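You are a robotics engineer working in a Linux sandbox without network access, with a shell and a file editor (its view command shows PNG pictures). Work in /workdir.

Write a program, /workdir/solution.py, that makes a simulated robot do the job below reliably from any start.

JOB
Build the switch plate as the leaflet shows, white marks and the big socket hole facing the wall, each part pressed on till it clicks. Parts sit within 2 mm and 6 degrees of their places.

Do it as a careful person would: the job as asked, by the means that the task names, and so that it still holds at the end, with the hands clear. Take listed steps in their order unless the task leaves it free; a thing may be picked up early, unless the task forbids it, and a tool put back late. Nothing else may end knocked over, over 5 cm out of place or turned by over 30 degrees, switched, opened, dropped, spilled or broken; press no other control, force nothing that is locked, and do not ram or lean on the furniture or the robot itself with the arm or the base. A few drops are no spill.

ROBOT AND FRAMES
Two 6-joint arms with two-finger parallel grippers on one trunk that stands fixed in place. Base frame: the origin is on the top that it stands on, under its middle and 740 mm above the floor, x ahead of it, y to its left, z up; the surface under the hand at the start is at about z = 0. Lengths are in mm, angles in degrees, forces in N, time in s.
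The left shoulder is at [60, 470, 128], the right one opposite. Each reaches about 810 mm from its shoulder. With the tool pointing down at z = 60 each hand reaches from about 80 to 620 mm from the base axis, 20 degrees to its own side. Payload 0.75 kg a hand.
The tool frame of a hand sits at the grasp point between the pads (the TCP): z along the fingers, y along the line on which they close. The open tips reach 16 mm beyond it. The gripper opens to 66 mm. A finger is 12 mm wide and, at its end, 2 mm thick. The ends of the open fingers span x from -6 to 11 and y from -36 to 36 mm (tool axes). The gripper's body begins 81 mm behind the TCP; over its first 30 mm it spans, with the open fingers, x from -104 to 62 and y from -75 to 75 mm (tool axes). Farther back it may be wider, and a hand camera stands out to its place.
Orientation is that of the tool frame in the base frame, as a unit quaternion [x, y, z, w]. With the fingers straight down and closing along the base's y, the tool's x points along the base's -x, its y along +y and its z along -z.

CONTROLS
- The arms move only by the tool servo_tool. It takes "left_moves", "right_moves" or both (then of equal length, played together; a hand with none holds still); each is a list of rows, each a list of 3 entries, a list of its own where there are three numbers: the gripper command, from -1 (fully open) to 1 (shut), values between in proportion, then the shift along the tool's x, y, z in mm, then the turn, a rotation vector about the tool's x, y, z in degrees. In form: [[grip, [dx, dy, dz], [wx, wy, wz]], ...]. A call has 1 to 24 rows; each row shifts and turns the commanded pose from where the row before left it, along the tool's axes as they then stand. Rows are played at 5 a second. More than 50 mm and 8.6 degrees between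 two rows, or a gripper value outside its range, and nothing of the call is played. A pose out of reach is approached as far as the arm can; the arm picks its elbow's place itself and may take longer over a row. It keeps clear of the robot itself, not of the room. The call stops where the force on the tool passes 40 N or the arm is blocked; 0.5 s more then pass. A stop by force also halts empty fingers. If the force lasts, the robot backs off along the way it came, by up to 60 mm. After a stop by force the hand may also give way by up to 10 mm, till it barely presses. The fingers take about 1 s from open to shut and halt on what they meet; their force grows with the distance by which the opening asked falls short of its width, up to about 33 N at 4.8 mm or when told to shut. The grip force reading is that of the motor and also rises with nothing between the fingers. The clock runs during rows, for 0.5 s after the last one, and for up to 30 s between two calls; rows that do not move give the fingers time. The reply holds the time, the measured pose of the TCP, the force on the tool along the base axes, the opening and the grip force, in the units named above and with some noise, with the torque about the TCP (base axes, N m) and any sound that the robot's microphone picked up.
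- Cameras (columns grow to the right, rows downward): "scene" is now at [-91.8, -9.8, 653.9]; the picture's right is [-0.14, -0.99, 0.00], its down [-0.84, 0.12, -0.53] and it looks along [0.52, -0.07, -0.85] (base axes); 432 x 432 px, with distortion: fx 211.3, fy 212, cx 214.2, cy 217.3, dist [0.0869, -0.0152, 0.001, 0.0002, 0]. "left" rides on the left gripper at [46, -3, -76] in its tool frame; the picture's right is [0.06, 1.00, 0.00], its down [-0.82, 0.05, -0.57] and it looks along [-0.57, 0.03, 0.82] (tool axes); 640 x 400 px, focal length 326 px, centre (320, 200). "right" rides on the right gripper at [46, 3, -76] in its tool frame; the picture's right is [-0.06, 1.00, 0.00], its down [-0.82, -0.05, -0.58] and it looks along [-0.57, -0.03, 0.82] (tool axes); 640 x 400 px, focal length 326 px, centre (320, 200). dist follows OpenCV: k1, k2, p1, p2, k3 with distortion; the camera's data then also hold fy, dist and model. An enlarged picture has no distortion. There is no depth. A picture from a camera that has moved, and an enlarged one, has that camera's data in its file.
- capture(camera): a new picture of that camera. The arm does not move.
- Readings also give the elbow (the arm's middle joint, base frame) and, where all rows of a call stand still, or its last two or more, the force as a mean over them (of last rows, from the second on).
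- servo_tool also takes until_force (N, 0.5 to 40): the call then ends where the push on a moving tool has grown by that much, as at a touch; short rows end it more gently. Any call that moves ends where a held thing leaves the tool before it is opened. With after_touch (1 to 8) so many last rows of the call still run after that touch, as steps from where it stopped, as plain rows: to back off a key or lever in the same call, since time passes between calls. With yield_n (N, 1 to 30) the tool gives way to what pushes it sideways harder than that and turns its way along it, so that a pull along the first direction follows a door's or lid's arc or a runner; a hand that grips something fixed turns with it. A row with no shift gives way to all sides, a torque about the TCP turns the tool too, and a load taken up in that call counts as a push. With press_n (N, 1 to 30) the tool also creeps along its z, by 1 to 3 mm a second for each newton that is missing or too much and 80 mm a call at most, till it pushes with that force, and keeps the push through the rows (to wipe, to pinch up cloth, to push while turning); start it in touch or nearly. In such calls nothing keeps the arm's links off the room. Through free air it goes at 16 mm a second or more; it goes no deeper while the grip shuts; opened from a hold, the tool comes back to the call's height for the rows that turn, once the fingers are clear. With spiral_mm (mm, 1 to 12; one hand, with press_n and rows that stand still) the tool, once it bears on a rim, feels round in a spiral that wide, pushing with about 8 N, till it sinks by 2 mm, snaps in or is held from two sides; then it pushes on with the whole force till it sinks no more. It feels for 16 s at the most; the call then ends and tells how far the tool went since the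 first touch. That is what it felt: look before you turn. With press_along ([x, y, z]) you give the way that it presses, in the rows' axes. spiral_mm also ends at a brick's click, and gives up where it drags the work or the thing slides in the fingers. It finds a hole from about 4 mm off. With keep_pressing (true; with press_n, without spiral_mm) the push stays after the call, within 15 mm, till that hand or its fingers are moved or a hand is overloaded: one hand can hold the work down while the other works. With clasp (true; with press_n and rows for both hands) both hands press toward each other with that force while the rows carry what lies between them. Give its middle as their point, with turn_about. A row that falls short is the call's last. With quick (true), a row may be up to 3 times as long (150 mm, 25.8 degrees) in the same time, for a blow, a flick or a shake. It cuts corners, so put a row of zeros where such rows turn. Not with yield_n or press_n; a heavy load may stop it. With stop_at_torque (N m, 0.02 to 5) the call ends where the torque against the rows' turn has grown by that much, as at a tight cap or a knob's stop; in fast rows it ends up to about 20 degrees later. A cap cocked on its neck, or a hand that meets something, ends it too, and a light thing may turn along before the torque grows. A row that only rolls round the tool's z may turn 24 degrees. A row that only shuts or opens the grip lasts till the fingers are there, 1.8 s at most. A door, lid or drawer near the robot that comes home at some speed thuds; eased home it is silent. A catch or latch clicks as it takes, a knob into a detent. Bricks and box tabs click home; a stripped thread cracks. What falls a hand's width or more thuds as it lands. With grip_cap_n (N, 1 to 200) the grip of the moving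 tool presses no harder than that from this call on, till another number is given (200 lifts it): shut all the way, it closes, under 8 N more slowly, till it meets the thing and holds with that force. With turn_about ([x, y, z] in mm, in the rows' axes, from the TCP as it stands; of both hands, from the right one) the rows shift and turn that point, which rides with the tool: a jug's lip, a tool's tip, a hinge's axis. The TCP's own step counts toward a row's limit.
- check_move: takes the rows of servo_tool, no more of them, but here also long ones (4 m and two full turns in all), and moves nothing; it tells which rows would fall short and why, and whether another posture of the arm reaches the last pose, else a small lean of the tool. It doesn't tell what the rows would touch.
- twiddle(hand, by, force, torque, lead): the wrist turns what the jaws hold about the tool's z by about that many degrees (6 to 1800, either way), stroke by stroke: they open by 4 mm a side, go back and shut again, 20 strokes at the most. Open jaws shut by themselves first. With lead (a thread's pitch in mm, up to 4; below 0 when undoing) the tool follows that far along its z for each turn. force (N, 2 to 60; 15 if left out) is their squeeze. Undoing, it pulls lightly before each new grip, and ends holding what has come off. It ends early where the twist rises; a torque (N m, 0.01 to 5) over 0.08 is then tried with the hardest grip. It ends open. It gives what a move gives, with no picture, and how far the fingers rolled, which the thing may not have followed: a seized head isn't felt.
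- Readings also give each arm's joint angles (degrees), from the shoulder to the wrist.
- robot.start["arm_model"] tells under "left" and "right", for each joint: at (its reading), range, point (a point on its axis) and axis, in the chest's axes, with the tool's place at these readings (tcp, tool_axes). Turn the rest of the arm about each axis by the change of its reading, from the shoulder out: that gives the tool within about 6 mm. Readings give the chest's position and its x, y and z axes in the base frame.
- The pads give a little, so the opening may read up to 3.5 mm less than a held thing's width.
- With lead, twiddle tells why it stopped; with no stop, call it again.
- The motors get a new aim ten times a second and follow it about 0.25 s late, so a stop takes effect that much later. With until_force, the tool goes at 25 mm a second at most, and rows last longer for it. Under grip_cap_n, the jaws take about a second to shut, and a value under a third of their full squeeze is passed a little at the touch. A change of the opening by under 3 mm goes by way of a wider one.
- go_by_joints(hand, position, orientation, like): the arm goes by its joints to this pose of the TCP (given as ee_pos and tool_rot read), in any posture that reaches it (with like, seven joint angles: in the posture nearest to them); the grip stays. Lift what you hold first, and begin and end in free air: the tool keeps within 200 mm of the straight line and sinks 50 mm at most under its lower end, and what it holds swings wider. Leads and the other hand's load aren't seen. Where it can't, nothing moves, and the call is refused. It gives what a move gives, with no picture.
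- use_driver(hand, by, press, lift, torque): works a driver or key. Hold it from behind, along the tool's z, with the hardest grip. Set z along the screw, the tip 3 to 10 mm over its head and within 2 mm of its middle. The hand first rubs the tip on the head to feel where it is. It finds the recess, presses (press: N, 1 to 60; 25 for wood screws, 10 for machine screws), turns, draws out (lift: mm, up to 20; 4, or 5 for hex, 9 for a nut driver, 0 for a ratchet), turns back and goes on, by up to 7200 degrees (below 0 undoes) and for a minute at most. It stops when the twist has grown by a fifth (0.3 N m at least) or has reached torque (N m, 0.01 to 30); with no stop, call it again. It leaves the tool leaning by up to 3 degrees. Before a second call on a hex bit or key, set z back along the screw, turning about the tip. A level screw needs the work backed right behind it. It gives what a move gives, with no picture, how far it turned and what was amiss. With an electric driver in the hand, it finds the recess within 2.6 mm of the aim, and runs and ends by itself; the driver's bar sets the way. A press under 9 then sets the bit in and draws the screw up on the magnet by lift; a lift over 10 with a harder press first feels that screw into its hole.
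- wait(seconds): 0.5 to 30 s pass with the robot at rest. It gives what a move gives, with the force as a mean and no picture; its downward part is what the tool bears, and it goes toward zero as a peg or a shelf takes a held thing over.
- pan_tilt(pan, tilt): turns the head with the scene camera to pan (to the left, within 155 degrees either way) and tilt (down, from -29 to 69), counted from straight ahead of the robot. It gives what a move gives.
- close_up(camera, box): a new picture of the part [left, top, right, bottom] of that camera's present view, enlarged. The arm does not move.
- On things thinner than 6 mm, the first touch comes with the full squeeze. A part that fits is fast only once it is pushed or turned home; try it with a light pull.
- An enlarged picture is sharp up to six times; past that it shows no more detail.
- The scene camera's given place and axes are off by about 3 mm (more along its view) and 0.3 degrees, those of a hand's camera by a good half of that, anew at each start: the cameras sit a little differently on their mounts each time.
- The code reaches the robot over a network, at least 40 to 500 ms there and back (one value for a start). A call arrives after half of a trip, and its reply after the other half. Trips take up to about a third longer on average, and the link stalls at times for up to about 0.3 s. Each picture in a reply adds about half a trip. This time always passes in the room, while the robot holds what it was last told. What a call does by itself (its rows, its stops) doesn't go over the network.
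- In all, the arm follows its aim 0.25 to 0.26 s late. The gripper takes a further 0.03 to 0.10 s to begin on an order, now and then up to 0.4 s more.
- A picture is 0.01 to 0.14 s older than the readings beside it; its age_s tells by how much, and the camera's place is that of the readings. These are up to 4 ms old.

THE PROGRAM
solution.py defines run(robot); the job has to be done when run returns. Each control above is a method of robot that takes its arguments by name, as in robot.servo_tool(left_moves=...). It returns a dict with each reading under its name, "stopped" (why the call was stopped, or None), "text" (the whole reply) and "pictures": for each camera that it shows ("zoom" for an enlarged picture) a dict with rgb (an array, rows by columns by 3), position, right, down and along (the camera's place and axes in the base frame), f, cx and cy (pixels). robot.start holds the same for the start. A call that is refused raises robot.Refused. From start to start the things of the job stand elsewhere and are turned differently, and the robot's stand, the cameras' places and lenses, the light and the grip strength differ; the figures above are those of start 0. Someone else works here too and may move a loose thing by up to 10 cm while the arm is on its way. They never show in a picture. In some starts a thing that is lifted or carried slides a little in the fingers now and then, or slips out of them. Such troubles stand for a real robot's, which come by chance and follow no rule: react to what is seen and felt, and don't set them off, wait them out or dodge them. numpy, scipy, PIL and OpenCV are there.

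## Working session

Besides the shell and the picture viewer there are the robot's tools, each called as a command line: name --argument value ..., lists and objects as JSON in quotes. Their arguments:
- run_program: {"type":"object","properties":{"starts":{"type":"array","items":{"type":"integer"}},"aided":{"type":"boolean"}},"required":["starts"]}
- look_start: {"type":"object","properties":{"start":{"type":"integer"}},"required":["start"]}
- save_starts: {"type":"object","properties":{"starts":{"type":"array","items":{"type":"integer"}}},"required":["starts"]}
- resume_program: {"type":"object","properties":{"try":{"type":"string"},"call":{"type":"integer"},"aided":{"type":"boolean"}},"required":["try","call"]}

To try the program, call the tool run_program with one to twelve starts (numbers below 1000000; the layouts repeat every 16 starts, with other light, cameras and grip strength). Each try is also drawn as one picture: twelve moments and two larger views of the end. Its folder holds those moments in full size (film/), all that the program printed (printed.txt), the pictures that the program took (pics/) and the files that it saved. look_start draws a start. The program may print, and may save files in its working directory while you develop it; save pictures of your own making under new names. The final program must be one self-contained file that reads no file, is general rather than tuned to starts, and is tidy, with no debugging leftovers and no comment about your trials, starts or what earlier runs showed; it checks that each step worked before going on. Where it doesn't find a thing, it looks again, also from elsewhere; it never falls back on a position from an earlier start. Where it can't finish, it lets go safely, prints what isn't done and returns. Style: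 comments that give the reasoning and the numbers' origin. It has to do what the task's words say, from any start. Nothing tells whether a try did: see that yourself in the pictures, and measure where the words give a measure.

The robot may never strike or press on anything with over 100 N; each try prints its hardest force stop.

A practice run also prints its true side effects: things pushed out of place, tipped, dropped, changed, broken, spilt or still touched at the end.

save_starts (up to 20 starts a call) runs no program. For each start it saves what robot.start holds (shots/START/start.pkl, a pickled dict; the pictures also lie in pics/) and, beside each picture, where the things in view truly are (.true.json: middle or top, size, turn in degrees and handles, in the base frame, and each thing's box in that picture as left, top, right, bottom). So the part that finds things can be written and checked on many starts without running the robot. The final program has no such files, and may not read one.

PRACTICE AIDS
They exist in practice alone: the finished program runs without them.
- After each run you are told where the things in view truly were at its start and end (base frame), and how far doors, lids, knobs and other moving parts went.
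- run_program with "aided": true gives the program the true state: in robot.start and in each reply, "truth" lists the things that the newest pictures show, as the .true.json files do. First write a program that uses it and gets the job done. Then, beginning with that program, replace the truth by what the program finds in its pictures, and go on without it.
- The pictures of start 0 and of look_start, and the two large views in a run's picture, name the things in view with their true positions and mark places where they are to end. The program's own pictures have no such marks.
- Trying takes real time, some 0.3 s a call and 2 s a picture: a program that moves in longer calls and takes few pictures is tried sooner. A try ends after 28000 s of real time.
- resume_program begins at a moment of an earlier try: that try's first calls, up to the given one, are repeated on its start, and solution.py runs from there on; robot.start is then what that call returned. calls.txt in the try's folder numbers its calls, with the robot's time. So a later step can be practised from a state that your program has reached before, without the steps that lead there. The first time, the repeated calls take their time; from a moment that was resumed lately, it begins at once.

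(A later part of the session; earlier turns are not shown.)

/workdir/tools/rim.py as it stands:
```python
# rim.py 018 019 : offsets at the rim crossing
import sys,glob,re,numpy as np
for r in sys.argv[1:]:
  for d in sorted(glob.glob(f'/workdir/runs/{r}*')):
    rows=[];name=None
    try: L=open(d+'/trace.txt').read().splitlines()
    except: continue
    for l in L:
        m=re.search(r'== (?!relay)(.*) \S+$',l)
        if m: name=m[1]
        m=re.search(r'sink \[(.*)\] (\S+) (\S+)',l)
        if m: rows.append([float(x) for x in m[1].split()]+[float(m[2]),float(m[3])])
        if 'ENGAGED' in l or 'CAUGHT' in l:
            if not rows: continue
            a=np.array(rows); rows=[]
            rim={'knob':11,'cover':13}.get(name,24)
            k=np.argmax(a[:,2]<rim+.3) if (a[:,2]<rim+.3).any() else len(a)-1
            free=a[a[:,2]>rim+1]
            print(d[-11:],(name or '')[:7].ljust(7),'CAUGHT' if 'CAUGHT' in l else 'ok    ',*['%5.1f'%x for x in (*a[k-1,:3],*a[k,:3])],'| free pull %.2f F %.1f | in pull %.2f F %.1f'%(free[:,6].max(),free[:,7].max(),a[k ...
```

```bash
cd /workdir && python3 tools/rim.py 022 | sort -k2,2 -s | cut -c6-150 | awk 'NR%2==0 || /CAUGHT|cover/'; n=$(grep -n "== cover" runs/022_start125/trace.txt | head -1 | cut -d: -f1); tail -n +$n runs/022_start125/trace.txt | grep -v "settle" | cut -c1-140 | awk '!/sink/ || ++k%3==0' | head -60
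```

```text
art113 black s ok       0.3   0.1  25.8   0.7  -0.2  24.3 | free pull 0.89 F 4.3 | in pull 1.10 F 5.9 | end   0.1  -0.3  -1.6  -1.1
art114 black s ok      -0.0   1.0  24.9   0.5   0.1  23.4 | free pull 0.98 F 3.7 | in pull 1.01 F 6.7 | end   0.3   0.3  -0.9  -0.6
art121 black s ok      -0.9   0.7  24.9   0.9  -0.5  23.2 | free pull 0.98 F 4.0 | in pull 0.98 F 6.3 | end  -0.4  -0.4  -0.7  -0.6
art123 black s ok      -0.2   0.1  26.5   0.0   0.1  24.0 | free pull 1.44 F 4.0 | in pull 1.57 F 7.2 | end   0.2  -0.0  -1.1  -1.0
art125 black s ok      -0.8   1.1  25.1   0.1  -0.3  22.4 | free pull 0.93 F 3.7 | in pull 1.26 F 7.1 | end   0.2   0.1  -1.2  -1.2
art127 black s ok       0.1   0.3  24.6  -0.2   0.2  23.5 | free pull 0.89 F 3.8 | in pull 1.10 F 8.5 | end   0.5   0.6  -1.1  -1.0
art114 blue sw ok      -0.6   0.1  24.4   0.2  -0.6  22.3 | free pull 1.19 F 3.2 | in pull 1.57 F 7.9 | end  -0.5  -0.1  -0.8  -0.8
art123 blue sw ok      -0.2   0.3  24.4   0.9  -1.0  21.6 | free pull 0.99 F 3.2 | in pull 1.26 F 4.3 | end   0.3  -0.3  -1.6  -1.5
art127 blue sw ok       0.1  -0.2  24.3   0.8  -0.5  22.3 | free pull 1.02 F 3.7 | in pull 1.31 F 7.1 | end   0.3  -0.6  -1.1  -1.1
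art113 cover   ok       0.3  -0.1  14.8   0.0  -0.2  13.1 | free pull 0.76 F 4.5 | in pull 0.65 F 3.8 | end  -0.4   0.1  -0.5  -0.5
art114 cover   ok      -0.5   0.1  13.6   1.0   0.1  13.2 | free pull 1.08 F 3.5 | in pull 0.97 F 2.7 | end   0.1   1.2   0.2   0.0
art121 cover   ok       0.4  -0.3  14.6   0.5  -0.5  12.6 | free pull 0.85 F 3.6 | in pull 0.78 F 5.0 | end  -1.0   0.6  -0.1  -0.1
art123 cover   ok      -0.5   0.7  14.3  -0.7   1.2  13.3 | free pull 0.92 F 4.0 | in pull 0.62 F 3.2 | end  -0.3   1.0  -0.1  -0.0
art125 cover   ok       0.7   0.9  13.4  -0.6   2.0  12.7 | free pull 0.89 F 4.0 | in pull 0.37 F 3.1 | end  -0.5   1.8  -0.2  -0.3
art113 knob    ok       0.0   0.5  12.4  -0.1   0.1  11.2 | free pull 1.00 F 4.2 | in pull 1.07 F 3.7 | end  -0.3   0.1  -0.9  -0.9
art121 knob    ok       0.4  -0.4  12.9   0.6  -0.4  11.1 | free pull 0.99 F 3.4 | in pull 0.85 F 4.3 | end  -0.1  -0.0  -0.9  -1.5
art125 knob    ok       0.8  -0.4  11.4   0.8  -0.3  11.3 | free pull 1.03 F 2.8 | in pull 1.20 F 5.5 | end  -0.2   0.2  -1.2  -1.0
art113 red swi ok      -0.0  -0.2  25.2   0.6  -0.5  23.9 | free pull 1.03 F 3.8 | in pull 0.91 F 5.5 | end  -0.1  -0.5  -1.5  -1.9
art121 red swi ok      -1.1  -0.2  24.4  -0.5  -0.3  22.5 | free pull 1.04 F 3.6 | in pull 1.14 F 7.2 | end   0.3   0.2  -0.9  -1.5
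art125 red swi ok      -0.2  -0.1  25.9   0.3  -0.2  24.1 | free pull 1.01 F 3.8 | in pull 1.06 F 6.2 | end  -0.0  -0.3  -1.4  -1.6
art113 regulat ok      -0.5   0.3  25.3   0.2  -0.3  24.0 | free pull 1.34 F 3.7 | in pull 1.28 F 4.2 | end   0.2  -0.0  -1.2  -1.3
art121 regulat ok       0.0  -0.4  24.5  -0.1  -0.7  24.0 | free pull 1.04 F 3.6 | in pull 0.97 F 3.8 | end   0.4  -0.2  -1.0  -1.4
art125 regulat ok      -0.5   0.4  24.5  -0.8   1.2  23.4 | free pull 0.97 F 3.3 | in pull 1.15 F 5.9 | end   0.1  -0.1  -1.0  -1.0
art113 socket  ok      -0.6   0.4  24.6  -0.1   0.1  24.1 | free pull 0.96 F 3.5 | in pull 1.09 F 7.6 | end   0.1  -0.1  -1.4  -1.6
art121 socket  ok       0.5   0.1  24.6   0.1   0.2  24.2 | free pull 0.72 F 3.3 | in pull 0.85 F 3.6 | end   0.3  -0.5  -1.0  -1.9
art125 socket  ok      -1.8   1.0  24.7  -0.5   0.9  22.0 | free pull 0.68 F 3.5 | in pull 1.07 F 8.5 | end   0.2  -0.3  -1.0  -0.9
[764] == cover 10
[768] sight cover [0.96] 195 [ 1.06 -0.65  0.14  0.21  0.72  0.13] [186.78 124.     0.31] 0.44
[776] sight cover [0.97] 154 [ 0.06  0.21  0.03  0.05 -0.09 -0.07] [186.84 124.21   0.35] 0.35
[785] at grip [-0.49  0.27 -0.14 -0.21 -0.1  -0.19]
[786] shut 18.0 [-0.67 -0.02  0.11 -0.16 -0.09 -0.17] 32.9
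[788] hold cover 0.94 18.0 [-0.07  0.05  0.06  0.1  -0.11 -0.24] tip [ 5.77 32.48  2.24]
[791] hold cover 0.99 18.0 [ 0.5  -0.06 -0.03  0.05  0.06 -0.02] tip [ 5.26 32.55  2.25]
[792] seat 0.9 205 [ 0.56  0.29 -0.8  -0.09 -0.1   0.06]
[792] REL [ 0.62  1.47 47.9   0.08 -0.76  0.23]
[795]   sink [-0.38 -0.05 34.93  0.01 -0.03 -0.24] 0.7 3.11
[798]   sink [ 0.09 -0.37 31.3  -0.17 -0.08 -0.18] 0.85 3.61
[801]   sink [ 1.28 -0.66 24.65 -0.68 -0.8  -0.01] 0.55 -0.92
[804]   sink [ 0.2   0.77 21.18 -0.44 -0.61 -0.12] 0.78 3.98
[807] hold cover 0.93 18.0 [ 0.49 -0.03 -0.   -0.04  0.11  0.06] tip [ 4.8  32.57  2.28]
[808] seat 0.89 142 [ 0.62  0.34 -0.04  0.05 -0.15  0.16]
[808] REL [ 0.86  0.68 14.8  -0.6  -0.48 -0.19]
[808]   sink [ 0.86  0.68 14.8  -0.6  -0.48 -0.19] 0.4 3.32
[811]   sink [ 0.66  0.91 13.44 -0.46 -0.41  0.19] 0.31 0.63
[814] hold cover 0.93 18.0 [ 0.13 -0.02  0.01  0.01  0.01  0.  ] tip [ 4.67 32.59  2.27]
[814] ENGAGED [-0.38  1.81 11.76 -0.17 -0.28 -0.09]
[820] seat 0.88 279 [ 1.25  0.4   1.03  0.15 -0.26  0.22]
[821] inspect cover 0.75 [ 0.99  1.27  2.5   5.49  0.08 -0.86]
[831]   press 6 10.85 [-0.34  0.58 10.92  0.25  0.09 -0.06] [-0.2  3.3 11.4]
[832]   press 9 10.92 [-0.46  0.37 11.01  0.2   0.14 -0.07] [-2.8  0.8 11. ]
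[833]   press 12 10.83 [-0.54  0.17 10.92  0.22  0.11  0.03] [ 1.1  2.8 15.3]
[834]   press 15 10.72 [-0.65  0.07 10.81  0.2   0.14  0.03] [ 3.9  6.9 21.1]
[835]   press 18 10.47 [-0.56  0.18 10.61  0.24  0.21  0.08] [ 1.7  4.9 21.4]
[836]   press 21 10.47 [-0.66 -0.02 10.62  0.27  0.22  0.05] [ 9.1 12.8 29.3]
[837]   press 21 10.46 [-0.76 -0.12 10.62  0.25  0.24  0.15] [ 9.   12.08 29.8 ]
[838]   press 21 10.46 [-0.85 -0.22 10.62  0.27  0.23  0.15] [ 7.94 11.52 29.72]
[838] PRESSED cover 10.46 21 29.72 0
[840] TROUBLE the cover doesn't go home
[845] survey [] [[712.0, -543.0]]
[850] survey [] []
[860] survey [('knob', 749.0, -562.0)] [[-62.0, 236.0], [691.0, -546.0], [507.0, -236.0]]
[868] survey [] [[540.0, -233.0]]
[877] survey [] [[714.0, -546.0], [518.0, -234.0]]
[877] TROUBLE the cover is nowhere to be seen
[883] survey [] [[714.0, -547.0]]
[888] survey [] []
[898] survey [] [[709.0, -543.0], [-62.0, 236.0], [526.0, -236.0]]
[906] survey [] [[521.0, -233.0]]
[916] survey [] [[712.0, -541.0], [503.0, -237.0], [-59.0, 249.0]]
[916] TROUBLE the cover is nowhere to be seen
[923] survey [] [[709.0, -547.0], [518.0, -234.0]]
[928] survey [] []
[938] survey [('knob', 748.0, -566.0)] [[-60.0, 238.0], [690.0, -527.0], [511.0, -237.0]]
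[946] survey [] [[509.0, -239.0]]
[956] survey [] [[706.0, -543.0], [517.0, -234.0], [-59.0, 249.0]]
[956] TROUBLE the cover is nowhere to be seen
[963] survey [] [[712.0, -546.0], [504.0, -240.0]]
[969] survey [] [[504.0, -240.0]]
[979] survey [] [[714.0, -547.0], [-61.0, 238.0], [536.0, -231.0]]
[987] survey [] [[520.0, -233.0]]
[996] survey [] [[716.0, -542.0], [518.0, -235.0]]
[996] TROUBLE the cover is nowhere to be seen
[1003] survey [] [[707.0, -545.0], [500.0, -239.0]]
[1009] survey [] [[530.0, -231.0]]
[1019] survey [] [[707.0, -548.0], [-60.0, 234.0], [530.0, -232.0]]
[1027] survey [] [[540.0, -230.0]]
```

```bash
cd /workdir && wc -l src/* && cat src/10_base.py src/12_debug.py
```

```text
  139 src/10_base.py
   28 src/12_debug.py
   20 src/15_box.py
  258 src/20_shape.py
  163 src/25_things.py
   57 src/30_chain.py
    8 src/32_bulk.py
  259 src/35_arm.py
  253 src/45_scene.py
  123 src/50_moves.py
  226 src/55_grips.py
  295 src/60_job.py
 1829 total
import collections
import itertools

import cv2
import numpy as np
from scipy.optimize import least_squares
from scipy.spatial.transform import Rotation

# Lengths are in mm and angles in degrees. A pose is a 4 x 4 matrix.


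# ---------------------------------------------------------------- geometry

def unit(v):
    v = np.asarray(v, float)
    return v / np.maximum(np.linalg.norm(v, axis=-1, keepdims=True), 1e-12)


def pose(shift=(0, 0, 0), turn=(0, 0, 0)):
    """The pose with this origin and this rotation vector."""
    T = np.eye(4)
    T[:3, :3] = cv2.Rodrigues(np.radians(np.asarray(turn, float)))[0]
    T[:3, 3] = shift
    return T


def flat_pose(x, y, z, yaw):
    return pose((x, y, z), (0, 0, yaw))


def inv(T):
    out = np.eye(4)
    out[:3, :3] = T[:3, :3].T
    out[:3, 3] = -T[:3, :3].T @ T[:3, 3]
    return out


def apply(T, points):
    return np.asarray(points, float) @ T[:3, :3].T + T[:3, 3]


def turn_of(T):
    return Rotation.from_matrix(T[:3, :3]).as_rotvec(degrees=True)


def yaw_of(T):
    return np.degrees(np.arctan2(T[1, 0] - T[0, 1], T[0, 0] + T[1, 1]))


def tilt_of(T):
    return np.degrees(np.arccos(np.clip(T[2, 2], -1, 1)))


def gap(A, B):
    """Distance and angle between two poses."""
    return np.linalg.norm(A[:3, 3] - B[:3, 3]), np.linalg.norm(turn_of(inv(A) @ B))


def change_between(A, B):
    """The shift and the turn, in base axes, that take pose A to pose B."""
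    return np.concatenate([B[:3, 3] - A[:3, 3], turn_of(B @ inv(A))])


def changed(T, change):
    out = pose(turn=change[3:]) @ T
    out[:3, 3] = T[:3, 3] + change[:3]
    return out


def raised(T, height):
    return pose((0, 0, height)) @ T


def wrap(angle, period=360.0):
    return (angle + period / 2) % period - period / 2


def corners(low, high):
    return np.array(list(itertools.product(*zip(low, high))), float)


class View:
    """A picture with its pinhole camera; T is the camera's pose (right, down, along)."""

    def __init__(self, picture):
        self.f, self.centre = picture["f"], np.array([picture["cx"], picture["cy"]]) - 0.5
        self.rgb = np.ascontiguousarray(picture["rgb"][..., :3], dtype=np.uint8)
        self.size = np.array(self.rgb.shape[1::-1])
        K = np.array([[self.f, 0, self.centre[0]], [0, self.f, self.centre[1]], [0, 0, 1]])
        self.lens, self.dist = K.copy(), picture.get("dist")
        self.lens[1, 1] = picture.get("fy", self.f)
        if self.dist is not None:
            self.dist = np.array(self.dist, float)
            maps = cv2.initUndistortRectifyMap(self.lens, self.dist, None, K, self.size.tolist(),
                                               cv2.CV_32FC1)
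            self.rgb = cv2.remap(self.rgb, *maps, cv2.INTER_LINEAR, borderMode=cv2.BORDER_REPLICATE)
        axes = np.column_stack([picture["right"], picture["down"], picture["along"]])
        self.T = np.eye(4)
        self.T[:3, :3] = Rotation.from_matrix(axes).as_matrix()
        self.T[:3, 3] = picture["position"]
        # In the logarithm an edge's strength is a contrast, whatever the lighting.
        self.log = np.log(self.rgb.astype(np.float32) + 25)

    def pixels(self, in_camera):
        depth = np.maximum(in_camera[..., 2:], 1e-3)
        return self.centre + self.f * in_camera[..., :2] / depth

    def project(self, points):
        return self.pixels(apply(inv(self.T), points))

    def rays(self, pixels):
        xy = (np.asarray(pixels, float) - self.centre) / self.f
        return np.concatenate([xy, np.ones_like(xy[..., :1])], -1) @ self.T[:3, :3].T

    def on_level(self, pixels, z):
        rays = self.rays(pixels)
        return self.T[:3, 3] + rays * (z - self.T[2, 3]) / np.minimum(rays[..., 2:], -1e-3)

    def inside(self, pixels, margin=0):
        return np.all((pixels >= margin) & (pixels <= self.size - 1 - margin), axis=-1)

    def sample(self, image, pixels):
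        grid = np.asarray(pixels, np.float32)
        flat = grid.reshape(len(grid), -1, 2)
        out = cv2.remap(image, flat, None, cv2.INTER_LINEAR, borderMode=cv2.BORDER_REPLICATE)
        return out.reshape(grid.shape[:-1] + image.shape[2:])

    def close_up(self, robot, camera, points):
        """A new picture of this view's camera, enlarged around the points (six times at most)."""
        pixels = cv2.projectPoints(apply(inv(self.T), points), np.zeros(3), np.zeros(3),
                                   self.lens, self.dist)[0][:, 0]
        low, high = np.clip([pixels.min(axis=0), pixels.max(axis=0)], 0, self.size)
        size = np.ceil(self.size * np.clip(np.max((high - low) / self.size), 1 / 6, 1))
        corner = np.round(np.clip((low + high - size) / 2, 0, self.size - size))
        box = np.concatenate([corner, corner + size]).astype(int).tolist()
        view = View(robot.close_up(camera=camera, box=box)["pictures"]["zoom"])
        view.T = self.T
        return view

DEBUG = None
import pickle, time
_log = []; _rob = [None]
np.set_printoptions(precision=2, suppress=True, linewidth=200)
def show(T): return np.concatenate([T[:3, 3], turn_of(T)]).round(2)
def trace(*a):
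    with open("trace.txt", "a") as f: print(f"[{_rob[0].n if _rob[0] else 0}]", *[round(x, 2) if isinstance(x, float) else x for x in a], file=f)
def keep(tag, view, *items, blockers=()):
    v = object.__new__(View); d = dict(view.__dict__); d.pop("log"); d["rgb"] = cv2.imencode(".png", d["rgb"])[1]
    with open("views.pkl", "ab") as f: pickle.dump((tag, _rob[0].n if _rob[0] else 0, d, items, list(blockers)), f)
class Spy:
    def __init__(s, r): s.r = r; s.n = 0; s.start = r.start; s.Refused = r.Refused; _rob[0] = s; s.truth = None
    def __getattr__(s, k):
        def call(**a):
            s.n += 1
            out = getattr(s.r, k)(**a)
            s.truth = out.get("truth") or s.truth
            known = ("left_", "right_", "time", "chest", "head", "left joints", "right joints")
            extra = [l for l in out.get("text", "").splitlines() if l.strip() and not l.startswith(known)]
            if k not in ("capture", "close_up") and (extra or out.get("stopped")): trace("  >>", k, out.get("stopped"), extra)
            return out
        return call

def hook(b): pass

def after(b, thing, place):
    if thing.form in ("knob", "cover"):
        T = thing.T; b.scene.built.pop(); b.inspect(thing, place); thing.T = T; b.scene.built.append(thing)
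```

```bash
cd /workdir && cat src/60_job.py
```

```text
# ---------------------------------------------------------------- building

# The leaflet's steps: each part and where it ends, in the frame's axes. Socket and regulator take
# two slots each, a switch takes one; the knob goes on the regulator, the cover over everything.
SEAT = -23.4   # a module's foot when it is home
STEPS = [(name, pose((slots * PITCH, 0, SEAT))) for name, slots in (
    ("socket", -3), ("red switch", -1.5), ("blue switch", -0.5), ("regulator", 1),
    ("black switch", 2.5), ("black switch", 3.5))]
STEPS += [("knob", pose((PITCH, 0, 12))), ("cover", pose())]

# How a part goes on. Heights over its seat: where it clears the other parts, where it meets what it
# has to fit, and where it is let go because the fingers have no room to go on. Then how much room
# they have to open there, the height of its top, and how far apart the fingertips press on that.
Fitting = collections.namedtuple("Fitting", "clear rim release spare top span")
MODULE = Fitting(40, 24.8, 14.5, 22, HEAD, 33)
FITTINGS = {"socket": MODULE, "regulator": MODULE, "switch": MODULE._replace(top=37, span=26),
            "knob": Fitting(19, 11, 6, 16, 16, 10), "cover": Fitting(30, 12.5, 12, 7, 9, 62)}

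# A part finds its way in from about 1 mm off; if it catches, the next tries aim around the first.
AIMS = [(0, 0), (-0.8, 0.3), (0.8, 0), (0, -0.8), (0, 0.8), (0, 0),
        (1.2, -1.2), (-1.2, 1.2), (1.2, 1.2), (-1.2, -1.2)]


class Builder(Handler):
    """The right hand builds; the left one brings over what the right can't reach."""

    def __init__(self, robot):
        super().__init__(robot)
        self.frame = None   # as the right hand last saw it, which cancels that arm's own errors

    def clear_hands(self):
        """Leaves both hands empty and parked; what one still holds goes back on the table."""
        for arm in self.arms:
            arm.read(self.robot.wait(seconds=0.5))
            if arm.load:
                arm.line(raised(arm.T, max(0, 130 - arm.T[2, 3])), 6, free=False)
                self.set_down(arm, self.resting_place(arm))
            elif arm.T[2, 3] < 110:
                self.let_go(arm, 14)
        self.park()

    def get_ready(self):
        self.clear_hands()
        if self.scene.frame is None:
            self.scene.find_fixtures()
            self.frame = self.scene.frame
        for arm in self.arms:
            if not arm.calibrated:
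                self.scene.survey(self.arms)
                self.calibrate(arm)
                self.park()

    def find(self, name):
        """Looks for a loose part; if need be with the head turned and the arms standing elsewhere."""
        for k, gaze in enumerate(Scene.GAZES[:1] + Scene.GAZES):
            self.park(aside=k % 2)
            self.scene.survey(self.arms, gaze, afresh=k > 0)
            wanted = [step for step, _ in STEPS[len(self.scene.built):]].count(name)
            if [thing.name for thing in self.scene.loose].count(name) < wanted:
                self.scene.find_fallen(name, self.arms)
            trace("survey", [(t.name, *t.T[:2, 3].round().tolist()) for t in self.scene.loose], [b.T[:2, 3].round().tolist() for b in self.scene.strange])
            things = [thing for thing in self.scene.loose if thing.name == name]
            if things:
                return min(things, key=lambda thing: gap(thing.T, self.frame)[0])
        raise Trouble(f"the {name} is nowhere to be seen")

    def plan(self, thing, place):
        """The arm and the grip to take a part with, and where to set it down on the way, if at all."""
        finals = [grip for _, grip in by_cost((self.strain(self.right, self.frame @ place, grip), grip)
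                                              for grip in grips_for(thing.form) if grip.final)]
        for grip, turn in itertools.product(finals, thing.shape.alike):
            T = thing.T @ pose(turn=(0, 0, turn))
            if lean_of(T @ grip.T) < STEEPEST and self.spare(self.right, thing, T, grip):
                thing.T = T
                return self.right, grip, None
        return self.plan_relay(thing, finals)

    def see_frame(self, blockers):
        """Renews the frame's place; the parts that are built in hide its edges, but lend it theirs."""
        work = frame_shape()
        for thing, (_, place) in zip(self.scene.built, STEPS):
            work.add(thing.shape, place)
        view = self.right.look()
        blockers = blockers + self.right.fingers() + [
            solid for thing in self.scene.loose for solid in thing.shape.solids_at(thing.T)]
        fit = Fit([view], work, self.frame, (2, 2, 2, 0.4, 0.4, 0.4), (3, 2, 1, 0.5), blockers)
        keep("seat", view, ("frame", fit.T), blockers=blockers); trace("seat", fit.share, fit.count, show(inv(self.scene.frame) @ fit.T))
        if fit.share > 0.6 and fit.count > 15:
            self.frame = fit.T

    def take_aim(self, place):
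        arm = self.right
        self.check_hold(arm)
        self.see_frame(arm.load.shape.solids_at(arm.T @ arm.held, 0.5))
        trace("REL", show(inv(self.frame @ place) @ arm.T @ arm.held))
        return self.frame @ place

    def engage(self, place):
        """Lowers the held part into its place as far as the fingers can go along, and lets it go."""
        arm, fitting = self.right, FITTINGS[self.right.load.form]
        self.travel(arm, raised(self.frame @ place @ inv(arm.held), fitting.clear + 25))
        for aim in AIMS:
            aimed = place @ pose((*aim, 0))
            seat = self.take_aim(aimed)
            arm.line(raised(seat @ inv(arm.held), fitting.clear + 4), 6)
            forces = []
            if self.sink(seat, fitting.rim + 5, fitting.clear, forces):
                self.sink(self.take_aim(aimed), fitting.release, fitting.rim, forces)
            # Had it caught and slid or swivelled between the fingers, the hand would have sunk as well.
            self.check_hold(arm)
            off = inv(self.frame @ place) @ arm.T @ arm.held
            if off[2, 3] < fitting.release + 2.5 and np.linalg.norm(off[:2, 3]) < 2 and tilt_of(off) < 6:
                trace("ENGAGED", show(off))
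                self.let_go(arm, fitting.spare, 40)
                return
            trace("CAUGHT", arm.load.name, aim, show(off))
            arm.line(raised(arm.T, fitting.clear + 8 - off[2, 3]), 4, free=False)
            arm.anchor()
        raise Trouble(f"the {arm.load.name} doesn't go in")

    def sink(self, seat, height, edge, forces):
        """Lets the shoulder down bit by bit while the other joints keep the part over its seat.

        Above the edge it pauses while the part is out of line. forces collects the readings, of which
        most show only the joints' friction. Tells whether the part got down to the height.
        """
        arm = self.right
        reach = np.abs(arm.load.outline(T=np.eye(4))[:, :2]).max()
        shoulder, pauses = arm.q[1] + 0.4, 0
        for _ in range(60):
            off = inv(seat) @ arm.T @ arm.held
            above = off[2, 3] - edge
            forces.append(arm.force[2])
            trace("  sink", show(off), round(shoulder - arm.q[1], 2), arm.force[2])
            if off[2, 3] < height:
                return True
            # The shoulder's friction holds up to 1.7 degrees of pull; more is borne by the part,
            # which begins to swivel in the fingers at about 10 N.
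            if shoulder - arm.q[1] > 2.0 or (len(forces) > 6 and forces[-1] > np.median(forces) + 9):
                break
            error = np.linalg.norm(off[:2, 3]) + 0.7 * reach * np.radians(abs(yaw_of(off)))
            pauses = pauses + 1 if above > 0 and error > 0.5 + 0.15 * above and pauses < 4 else 0
            if not pauses:
                shoulder += 0.17   # 1.4 mm at the hand
            arm.steer(raised(seat, off[2, 3]) @ inv(arm.held), reach, shoulder, free=above > 1)
        return False

    def hover(self, thing, place, opening):
        """Brings the hand over a place; gives the tool's pose, from there, for a touch on the part."""
        arm, fitting, seat = self.right, FITTINGS[thing.form], self.frame @ place
        touches = [Grip(leaning((0, 0, fitting.top), yaw, tilt) @ pose(-TIP), 0, 0, True)
                   for yaw in (180, 0) for tilt in (0, 10, 20)]
        touch = min(touches, key=lambda touch: self.strain(arm, seat, touch)
                    + 0.2 * gap(seat @ touch.T, arm.T)[1])
        arm.opening = opening
        self.travel(arm, raised(seat @ touch.T, fitting.clear + 12))
        return touch.T

    def inspect(self, thing, place):
        """How a part that was let go stands, measured from its seat; None if it isn't seen there."""
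        arm, highest = self.right, FITTINGS[thing.form].release + 2
        self.hover(thing, place, OPEN)
        thing.T = raised(self.scene.frame @ place, highest / 2)
        self.see_frame(thing.shape.solids_at(thing.T, highest / 2))
        seat = self.frame @ place
        view = arm.look(thing.outline(highest / 2 + 5))
        blockers = arm.fingers() + self.scene.solids(thing) + FRAME.solids_at(self.frame)

        def fit_from(T):
            return Fit([view], thing.shape, T, (2, 2, 3, 3, 3, 6), (2.5, 1.5, 1, 0.5), blockers)

        fit = max((fit_from(raised(seat, z)) for z in np.arange(1, highest + 1, 3)), key=Fit.merit)
        if thing.shape.white is not None:
            fit = fit_from(face_mark(view, thing.shape, fit.T))
        keep("inspect", view, (thing.form, fit.T), blockers=blockers); trace("inspect", thing.name, fit.share, show(inv(seat) @ fit.T))
        if fit.share < 0.6:
            return None
        thing.T = fit.T
        return inv(seat) @ fit.T

    def stands_in(self, thing, place):
        """Whether a loose part stands in its place, ready to be pressed."""
        if gap(thing.T, self.frame @ place)[0] > 35:
            return False
        for _ in range(4):
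            off = self.inspect(thing, place)
            if (off is None or off[2, 3] > FITTINGS[thing.form].rim - 3
                    or np.linalg.norm(off[:2, 3]) > 3 or tilt_of(off) > 9):
                trace("ASKEW", thing.name)
                return False
            if thing.form != "knob" or abs(yaw_of(off)) < 2.5:
                break
            self.twist(thing, -yaw_of(off))
        return abs(yaw_of(off)) < 5

    def twist(self, knob, angle):
        """Nothing guides the round knob's mark to the wall, and letting go may turn it a little."""
        arm = self.right
        axis = pose(apply(knob.T, (0, 0, 6)))
        tool = axis @ pose(turn=turn_of(arm.T)) @ pose(-TIP)
        arm.opening = 40
        arm.line(raised(tool, 16), 6)
        arm.settle(raised(tool, 14), 1.5)
        arm.line(raised(tool, 2), 4)
        arm.settle(tool, 0.5, 10)
        arm.set_fingers(0)
        goal = axis @ pose(turn=(0, 0, np.clip(angle, -60, 60))) @ inv(axis) @ arm.T
        arm.line(goal, free=False)
        arm.nudge(goal, free=False)
        trace("TWISTED", angle, show(inv(goal) @ arm.T))
        self.let_go(arm, 14, 30)

    def put_in(self, name, place):
        """Gets a part to stand in its place, by as many moves as that takes."""
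        thing = self.find(name)
        for _ in range(10):
            if self.stands_in(thing, place):
                return thing
            arm, grip, relay = self.plan(thing, place)
            trace("==" if relay is None else "== relay", name, *([] if relay is None else [arm.side, show(relay)]), round(lean_of(thing.T @ grip.T)))
            if not self.pick(arm, thing, grip):
                self.park()
            elif relay is None:
                self.engage(place)
            else:
                self.set_down(arm, relay)
                thing = self.find(name)
        raise Trouble(f"the {name} doesn't get into its place")

    def press(self, thing, place):
        """Presses a part home with both fingertips, harder and harder till it clicks.

        Fingers that gripped it would lever it out of its catch again. Tells whether it is down.
        """
        arm, fitting, seat = self.right, FITTINGS[thing.form], self.frame @ place
        tool = seat @ self.hover(thing, place, fitting.span)

        def height():
            return apply(inv(seat) @ arm.T, finger_points(arm.width))[:, 2].min() - fitting.top

        start = thing.T[2, 3] - seat[2, 3] + 5
        arm.line(raised(tool, start + 2), 6)
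        arm.settle(raised(tool, start), 0.8)
        latched, push, hardest = self.robot.latched, 6, 0
        for _ in range(30):
            before = height()
            arm.push(raised(tool, arm.T[2, 3] - tool[2, 3]), push)
            trace("  press", push, height(), change_between(tool @ pose(TIP), arm.T @ pose(TIP)), arm.force)
            # Parts click at up to 20 N, and the arm would stop at 40. The joints' friction takes up
            # to half of the push, so the limit goes by the force that is read.
            hardest += arm.force[2] > 26 or push > 40
            if hardest > 2 or (self.robot.latched > latched and height() < 3):
                break
            if before - height() < 2 and not hardest:
                push += 3
        down = height() < 3
        trace("PRESSED", thing.name, height(), push, arm.force[2], self.robot.latched - latched)
        thing.T = raised(self.scene.frame @ place, 0 if down else height())
        arm.push(arm.T, 0)
        arm.line(raised(arm.T, 40), 8, free=False)
        return down

    def build(self, name, place):
        thing = self.put_in(name, place)
        if not self.press(thing, place):
            raise Trouble(f"the {name} doesn't go home")
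        self.scene.loose.remove(thing)
        self.scene.built.append(thing)
        # A click is missing if this part hasn't caught, or if another has popped out meanwhile.
        for other, (_, its_place) in reversed(list(zip(self.scene.built, STEPS))):
            if self.robot.latched < len(self.scene.built):
                self.press(other, its_place)
        trace("DONE", name, self.robot.latched == len(self.scene.built)); after(self, thing, place)


def run(robot):
    robot = Spy(robot)  # DEBUG
    builder = Builder(robot)
    hook(builder)  # DEBUG
    built, setbacks = builder.scene.built, collections.Counter()
    while setbacks[len(built)] < 8:
        try:
            builder.get_ready()
            if len(built) == len(STEPS) or setbacks[len(built)] >= 6:
                break
            builder.build(*STEPS[len(built)])
        except (Trouble, robot.Refused) as trouble:
            trace("TROUBLE", trouble)
            print(f"Setback: {trouble}")
            setbacks[len(built)] += 1
    if len(built) < len(STEPS):
        print("Not built in:", ", ".join(name for name, _ in STEPS[len(built):]))
    elif builder.robot.latched < len(built):
        print("All parts are down, but one was not heard to click.")
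```

```bash
cd /workdir && cat src/55_grips.py
```

```text
# ---------------------------------------------------------------- taking and setting down

# A way to hold a part: the tool's pose in the part's axes, the width between the fingers, how much
# worse than others it is (in degrees of the hand's lean), and whether the part can be built in so.
Grip = collections.namedtuple("Grip", "T width cost final")


def grips_for(form):
    def grip(at, yaw, tilt, beyond, width, cost=0, final=False):
        """The fingertips end 'beyond' mm past the point."""
        return Grip(leaning(at, yaw, tilt) @ pose((0, 0, beyond) - TIP), width, cost, final)

    def down(depth, tilt):
        """How far a tilted fingertip, 10 mm wide, may go for its lower corner to get so deep."""
        return (depth - 5 * np.sin(np.radians(abs(tilt)))) / np.cos(np.radians(tilt))

    def across(box, yaw):
        low, high = SHAPES[form].bulk[box]
        return high[1] - low[1] if yaw % 180 == 0 else high[0] - low[0]

    grips = []
    for tilt, (yaw, cost) in itertools.product((0, 10, 20), ((180, 0), (0, 15))):
        if form == "cover":
            # By a long rim, not deep, where the inner finger comes down between rockers and knob.
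            grips += [grip((7, y, 9), yaw, tilt, down(7.5, tilt), 19, cost, True) for y in (-32.5, 32.5)]
        elif form == "knob":
            grips += [grip((0, 0, 10), yaw, tilt, down(5, tilt), 26, cost, True)]
        else:
            # By the head's ends, which stay free in the frame, and deep, so that it may slide a bit.
            grips += [grip((0, 0, 30), yaw, tilt, 16, 44, cost, True)]
    for tilt in range(-45, 46, 15):
        cost = 10 * (tilt < 0)
        if form == "cover":
            grips += [grip((x, y, 9), yaw, tilt, down(7.5, tilt), 19, cost + abs(x))
                      for x in (0, -25, 25) for y in (-32.5, 32.5) for yaw in (0, 180)]
        elif form == "knob":
            grips += [grip((0, 0, 10), yaw, tilt, down(7, tilt), 26, cost) for yaw in range(0, 360, 30)]
        else:
            grips += [grip((0, 0, 30), yaw, tilt, 16, across(0, yaw), cost) for yaw in range(0, 360, 90)]
    # A part that has toppled or stuck is taken from any side, less deeply; from below by its body.
    for tilt in range(-180, 180, 15):
        if form == "knob":
            grips += [grip((0, 0, 8), yaw, tilt, 2, 26, 30) for yaw in range(0, 360, 30)]
        elif form != "cover":
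            box, z = (0, 30) if abs(tilt) < 110 else (1, 12)
            grips += [grip((0, 0, z), yaw, tilt, 4, across(box, yaw), 30) for yaw in range(0, 360, 90)]
    return grips


def lean_of(tool):
    return 180 - tilt_of(tool)


STEEPEST = 62   # a hand that leans more meets the table with its camera
LIES = [(0, 0, 0), (90, 0, 0), (-90, 0, 0), (0, 90, 0), (0, -90, 0)]   # upright, and on each side
LIFT = 70.0     # a part is carried this high: 24 mm over the frame and over the other parts
NEAR = pose((0, 0, -22))   # from here the open fingers go straight in


class Handler(Mover):
    """Picks parts up and sets them down."""

    def spare(self, arm, thing, T, grip, margin=1.0):
        """How much wider than the part the fingers may be to take it at T; None if it can't be taken."""
        # Heights are seen to some 3 mm only, and nothing stands lower than the table.
        tool = raised(T, max(0, -thing.outline(T=T)[:, 2].min())) @ grip.T
        postures = [arm.joints_for(P) for P in (tool, tool @ NEAR, raised(tool, LIFT))]
        if all(map(arm.allows, postures)):
            boxes = self.obstacles(arm, thing)
            for spare in (18, 8):
                if all(arm.clearance(q, boxes, grip.width + spare) > margin for q in postures):
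                    return spare
        return None

    def sight(self, arm, thing, reach):
        """Finds a loose thing with the hand's camera, within reach of where it is thought to be."""
        view = arm.look(thing.outline(reach))
        blockers = arm.fingers() + self.scene.solids(thing) + FRAME.solids_at(self.scene.frame)

        def refined(T):
            if thing.shape.white is not None and tilt_of(T) < 45:
                T = face_mark(view, thing.shape, T)
            return Fit([view], thing.shape, T, (3, 3, 3, 3, 3, 5), (1.5, 1, 0.6), blockers)

        # Of a thing that doesn't lie on the table, the scene camera can't tell the height well.
        heights = (0,) if thing.outline()[:, 2].min() < 20 else (0, -12, 12, -24)
        guesses = [changed(thing.T, (0, 0, z, 0, 0, yaw)) for z in heights for yaw in range(-9, 10, 3)]
        fits = [refined(Fit([view], thing.shape, slid(view, T, swing), (6, 6, 4, 4, 4, 5), (4, 2), blockers).T)
                for _, T, swing in sweep(view, thing.shape, guesses, reach, 1.5, blockers)[:1]]
        if thing.form != "cover" and not (fits and fits[0].share > 0.7):
            fits.append(refined(any_attitude(view, thing.name, thing.middle(), reach, blockers).T))
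        fit = max(fits, key=Fit.merit, default=None)
        if fit: keep("sight", view, (thing.form, fit.T), blockers=blockers); trace("sight", thing.name, [round(float(f.share), 2) for f in fits], fit.count, change_between(thing.T, fit.T), show(fit.T)[:3], tilt_of(fit.T))
        if fit is None or fit.merit() < 0.45:
            raise Trouble(f"the {thing.name} isn't where it was")
        thing.T = fit.T

    def check_hold(self, arm):
        """Measures how the part sits in the fingers, where it may slide at any time."""
        thing, T = arm.load, arm.T @ arm.held
        view = arm.look(thing.outline(8, T))
        blockers = arm.fingers() + self.scene.solids() + FRAME.solids_at(self.scene.frame)
        fit = None
        # Between the pads it can slide along the tool's x and z, and swivel about its y.
        for x, swivel, z in itertools.product((0, -5, 5), (0, -8, 8, -18, 18), (0, 4, 8)):
            guess = arm.T @ pose(TIP + (x, 0, z - 8), (0, swivel, 0)) @ pose((0, 0, 8) - TIP) @ arm.held
            other = Fit([view], thing.shape, guess, (3, 3, 3, 4, 4, 4), (3, 2, 1, 0.5), blockers)
            if fit is None or other.share > fit.share + 0.05:
                fit = other
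            if fit.share > 0.9:
                break
        keep("hold", view, (thing.form, fit.T), blockers=blockers); trace("hold", thing.form, fit.share, arm.width, show(inv(T) @ fit.T), "tip", apply(inv(fit.T) @ arm.T, TIP))
        if fit.share < 0.4:
            raise Trouble(f"the {thing.name} has slipped")
        arm.held = inv(arm.T) @ fit.T

    def pick(self, arm, thing, grip):
        """Takes a part up, unless a closer look shows that it needs another grip. Tells which."""
        boxes = self.obstacles(arm)
        facing = pose(thing.middle(), turn_of(thing.T @ grip.T))
        for distance in (170, 200, 230, 260):
            lookout = facing @ pose(-apply(SIGHT, (0, 0, distance)))
            if arm.clearance(arm.joints_for(lookout), boxes, OPEN) > ROOM + 5:
                break
        if not arm.allows(arm.joints_for(lookout)):
            lookout = raised(thing.T @ grip.T, LIFT)
        arm.opening = OPEN
        self.travel(arm, lookout)
        self.sight(arm, thing, 20)
        spare = self.spare(arm, thing, thing.T, grip) or self.spare(arm, thing, thing.T, grip, -1.5)
        if spare is None or gap(facing, thing.T @ grip.T)[1] > 25:
            trace("REPLAN", thing.name, spare)
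            return False
        arm.opening = grip.width + spare
        arm.line(thing.T @ grip.T @ NEAR)
        arm.settle(thing.T @ grip.T @ NEAR, 2.0)
        self.sight(arm, thing, 8)
        if max(gap(arm.T, thing.T @ grip.T @ NEAR)) > 15:
            raise Trouble(f"the {thing.name} has moved")
        arm.line(raised(thing.T @ grip.T, 2), 5)
        arm.settle(thing.T @ grip.T, 0.7, 8)
        trace("at grip", show(inv(thing.T @ grip.T) @ arm.T))
        arm.set_fingers(0)
        trace("shut", arm.width, show(inv(thing.T @ grip.T) @ arm.T), arm.reply[arm.side + "_finger_force"])
        if not -6 < arm.width - grip.width < 4:
            raise Trouble(f"the fingers missed the {thing.name}")
        self.scene.loose.remove(thing)
        arm.load, arm.held = thing, inv(grip.T)
        arm.line(raised(arm.T, LIFT), 12)
        self.check_hold(arm)
        return True

    def set_down(self, arm, T):
        self.travel(arm, raised(T @ inv(arm.held), LIFT))
        arm.line(raised(T @ inv(arm.held), 15))
        self.check_hold(arm)
        tool = T @ inv(arm.held)
        arm.line(raised(tool, 3), 4)
        arm.settle(raised(tool, 2), 1.5)
        # Aimed 3 mm too low, the soft arm stands the part on the table with a few newtons.
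        arm.line(raised(tool, -3), 1, free=False)
        trace("down", show(inv(T) @ arm.T @ arm.held))
        self.let_go(arm, 18)

    def let_go(self, arm, spare, lift=LIFT):
        """Opens by so much, and lifts. The hand sways by up to 4 mm as its joints turn back."""
        thing, arm.load = arm.load, None
        if thing:
            thing.T = arm.T @ arm.held
            self.scene.loose.append(thing)
        arm.set_fingers(min(arm.width + spare, OPEN))
        arm.line(raised(arm.T, 20), 6)
        arm.line(raised(arm.T, lift - 20))

    def places(self, thing, lie):
        """Poses in which a part can lie that way on the bare table, and the room around each."""
        rest = thing.lying(lie)
        for (x, y, room), yaw in itertools.product(self.scene.free_spots(thing), range(0, 360, 20)):
            yield flat_pose(x, y, 0, yaw) @ rest, room

    def plan_relay(self, thing, finals):
        """An arm, a grip and a place on the table from which a final grip can take the thing.

        A toppled part is taken with the hand leaning one way and stood up with it leaning the other.
        If one such move won't do, the part is first laid so that the next will.
        """
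        grips = [grip for grip in grips_for(thing.form) if not grip.final]
        picks = by_cost((self.strain(arm, thing.T, grip), arm, grip) for grip in grips for arm in self.arms)
        picks = [(cost, arm, grip) for cost, arm, grip in picks if self.spare(arm, thing, thing.T, grip)]
        for lie in LIES if tilt_of(thing.T) > 45 else LIES[:1]:
            turn, plans = pose(turn=lie), []
            usable = [pick for pick in picks if lean_of(turn @ pick[2].T) < STEEPEST][:6]
            nexts = [grip for grip in grips if max(lean_of(grip.T), lean_of(turn @ grip.T)) < 50]
            for T, room in self.places(thing, lie):
                onward = by_cost((self.strain(self.right, T, grip), grip)
                                 for grip in (nexts if any(lie) else finals))
                plans += [(cost / 2 + self.strain(arm, T, grip) + later - min(room, 90), arm, grip, T, then)
                          for cost, arm, grip in usable for later, then in onward[:4 if any(lie) else 1]]
            for _, arm, grip, T, then in by_cost(plans)[:400]:
                if self.spare(arm, thing, T, grip) and self.spare(self.right, thing, T, then):
                    return arm, grip, T
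        raise Trouble(f"no hand can get at the {thing.name}")

    def resting_place(self, arm):
        """Where the part in the hand can be left on the table."""
        grip = Grip(inv(arm.held), arm.width, 0, False)
        for lie in LIES + [(180, 0, 0)]:
            for _, T in by_cost((self.strain(arm, T, grip), T) for T, _ in self.places(arm.load, lie)):
                if self.spare(arm, arm.load, T, grip, -1):
                    return T
        raise Trouble(f"there is no room to set the {arm.load.name} down")

    @staticmethod
    def strain(arm, T, grip):
        """How awkward it is to hold a part over T: leaning, near full stretch, the wrist wound up."""
        tool = raised(T @ grip.T, LIFT)
        if lean_of(tool) > STEEPEST or not arm.allows(q := arm.joints_for(tool)):
            return np.inf
        return (grip.cost + lean_of(tool) + max(0, 50 - q[2])
                + 0.5 * max(0, abs(q[5]) - 110) + 0.05 * abs(q[5]))


def by_cost(options):
    """The possible ones of some tuples that begin with a cost, cheapest first."""
    return sorted((option for option in options if option[0] < np.inf), key=lambda option: option[0])
```

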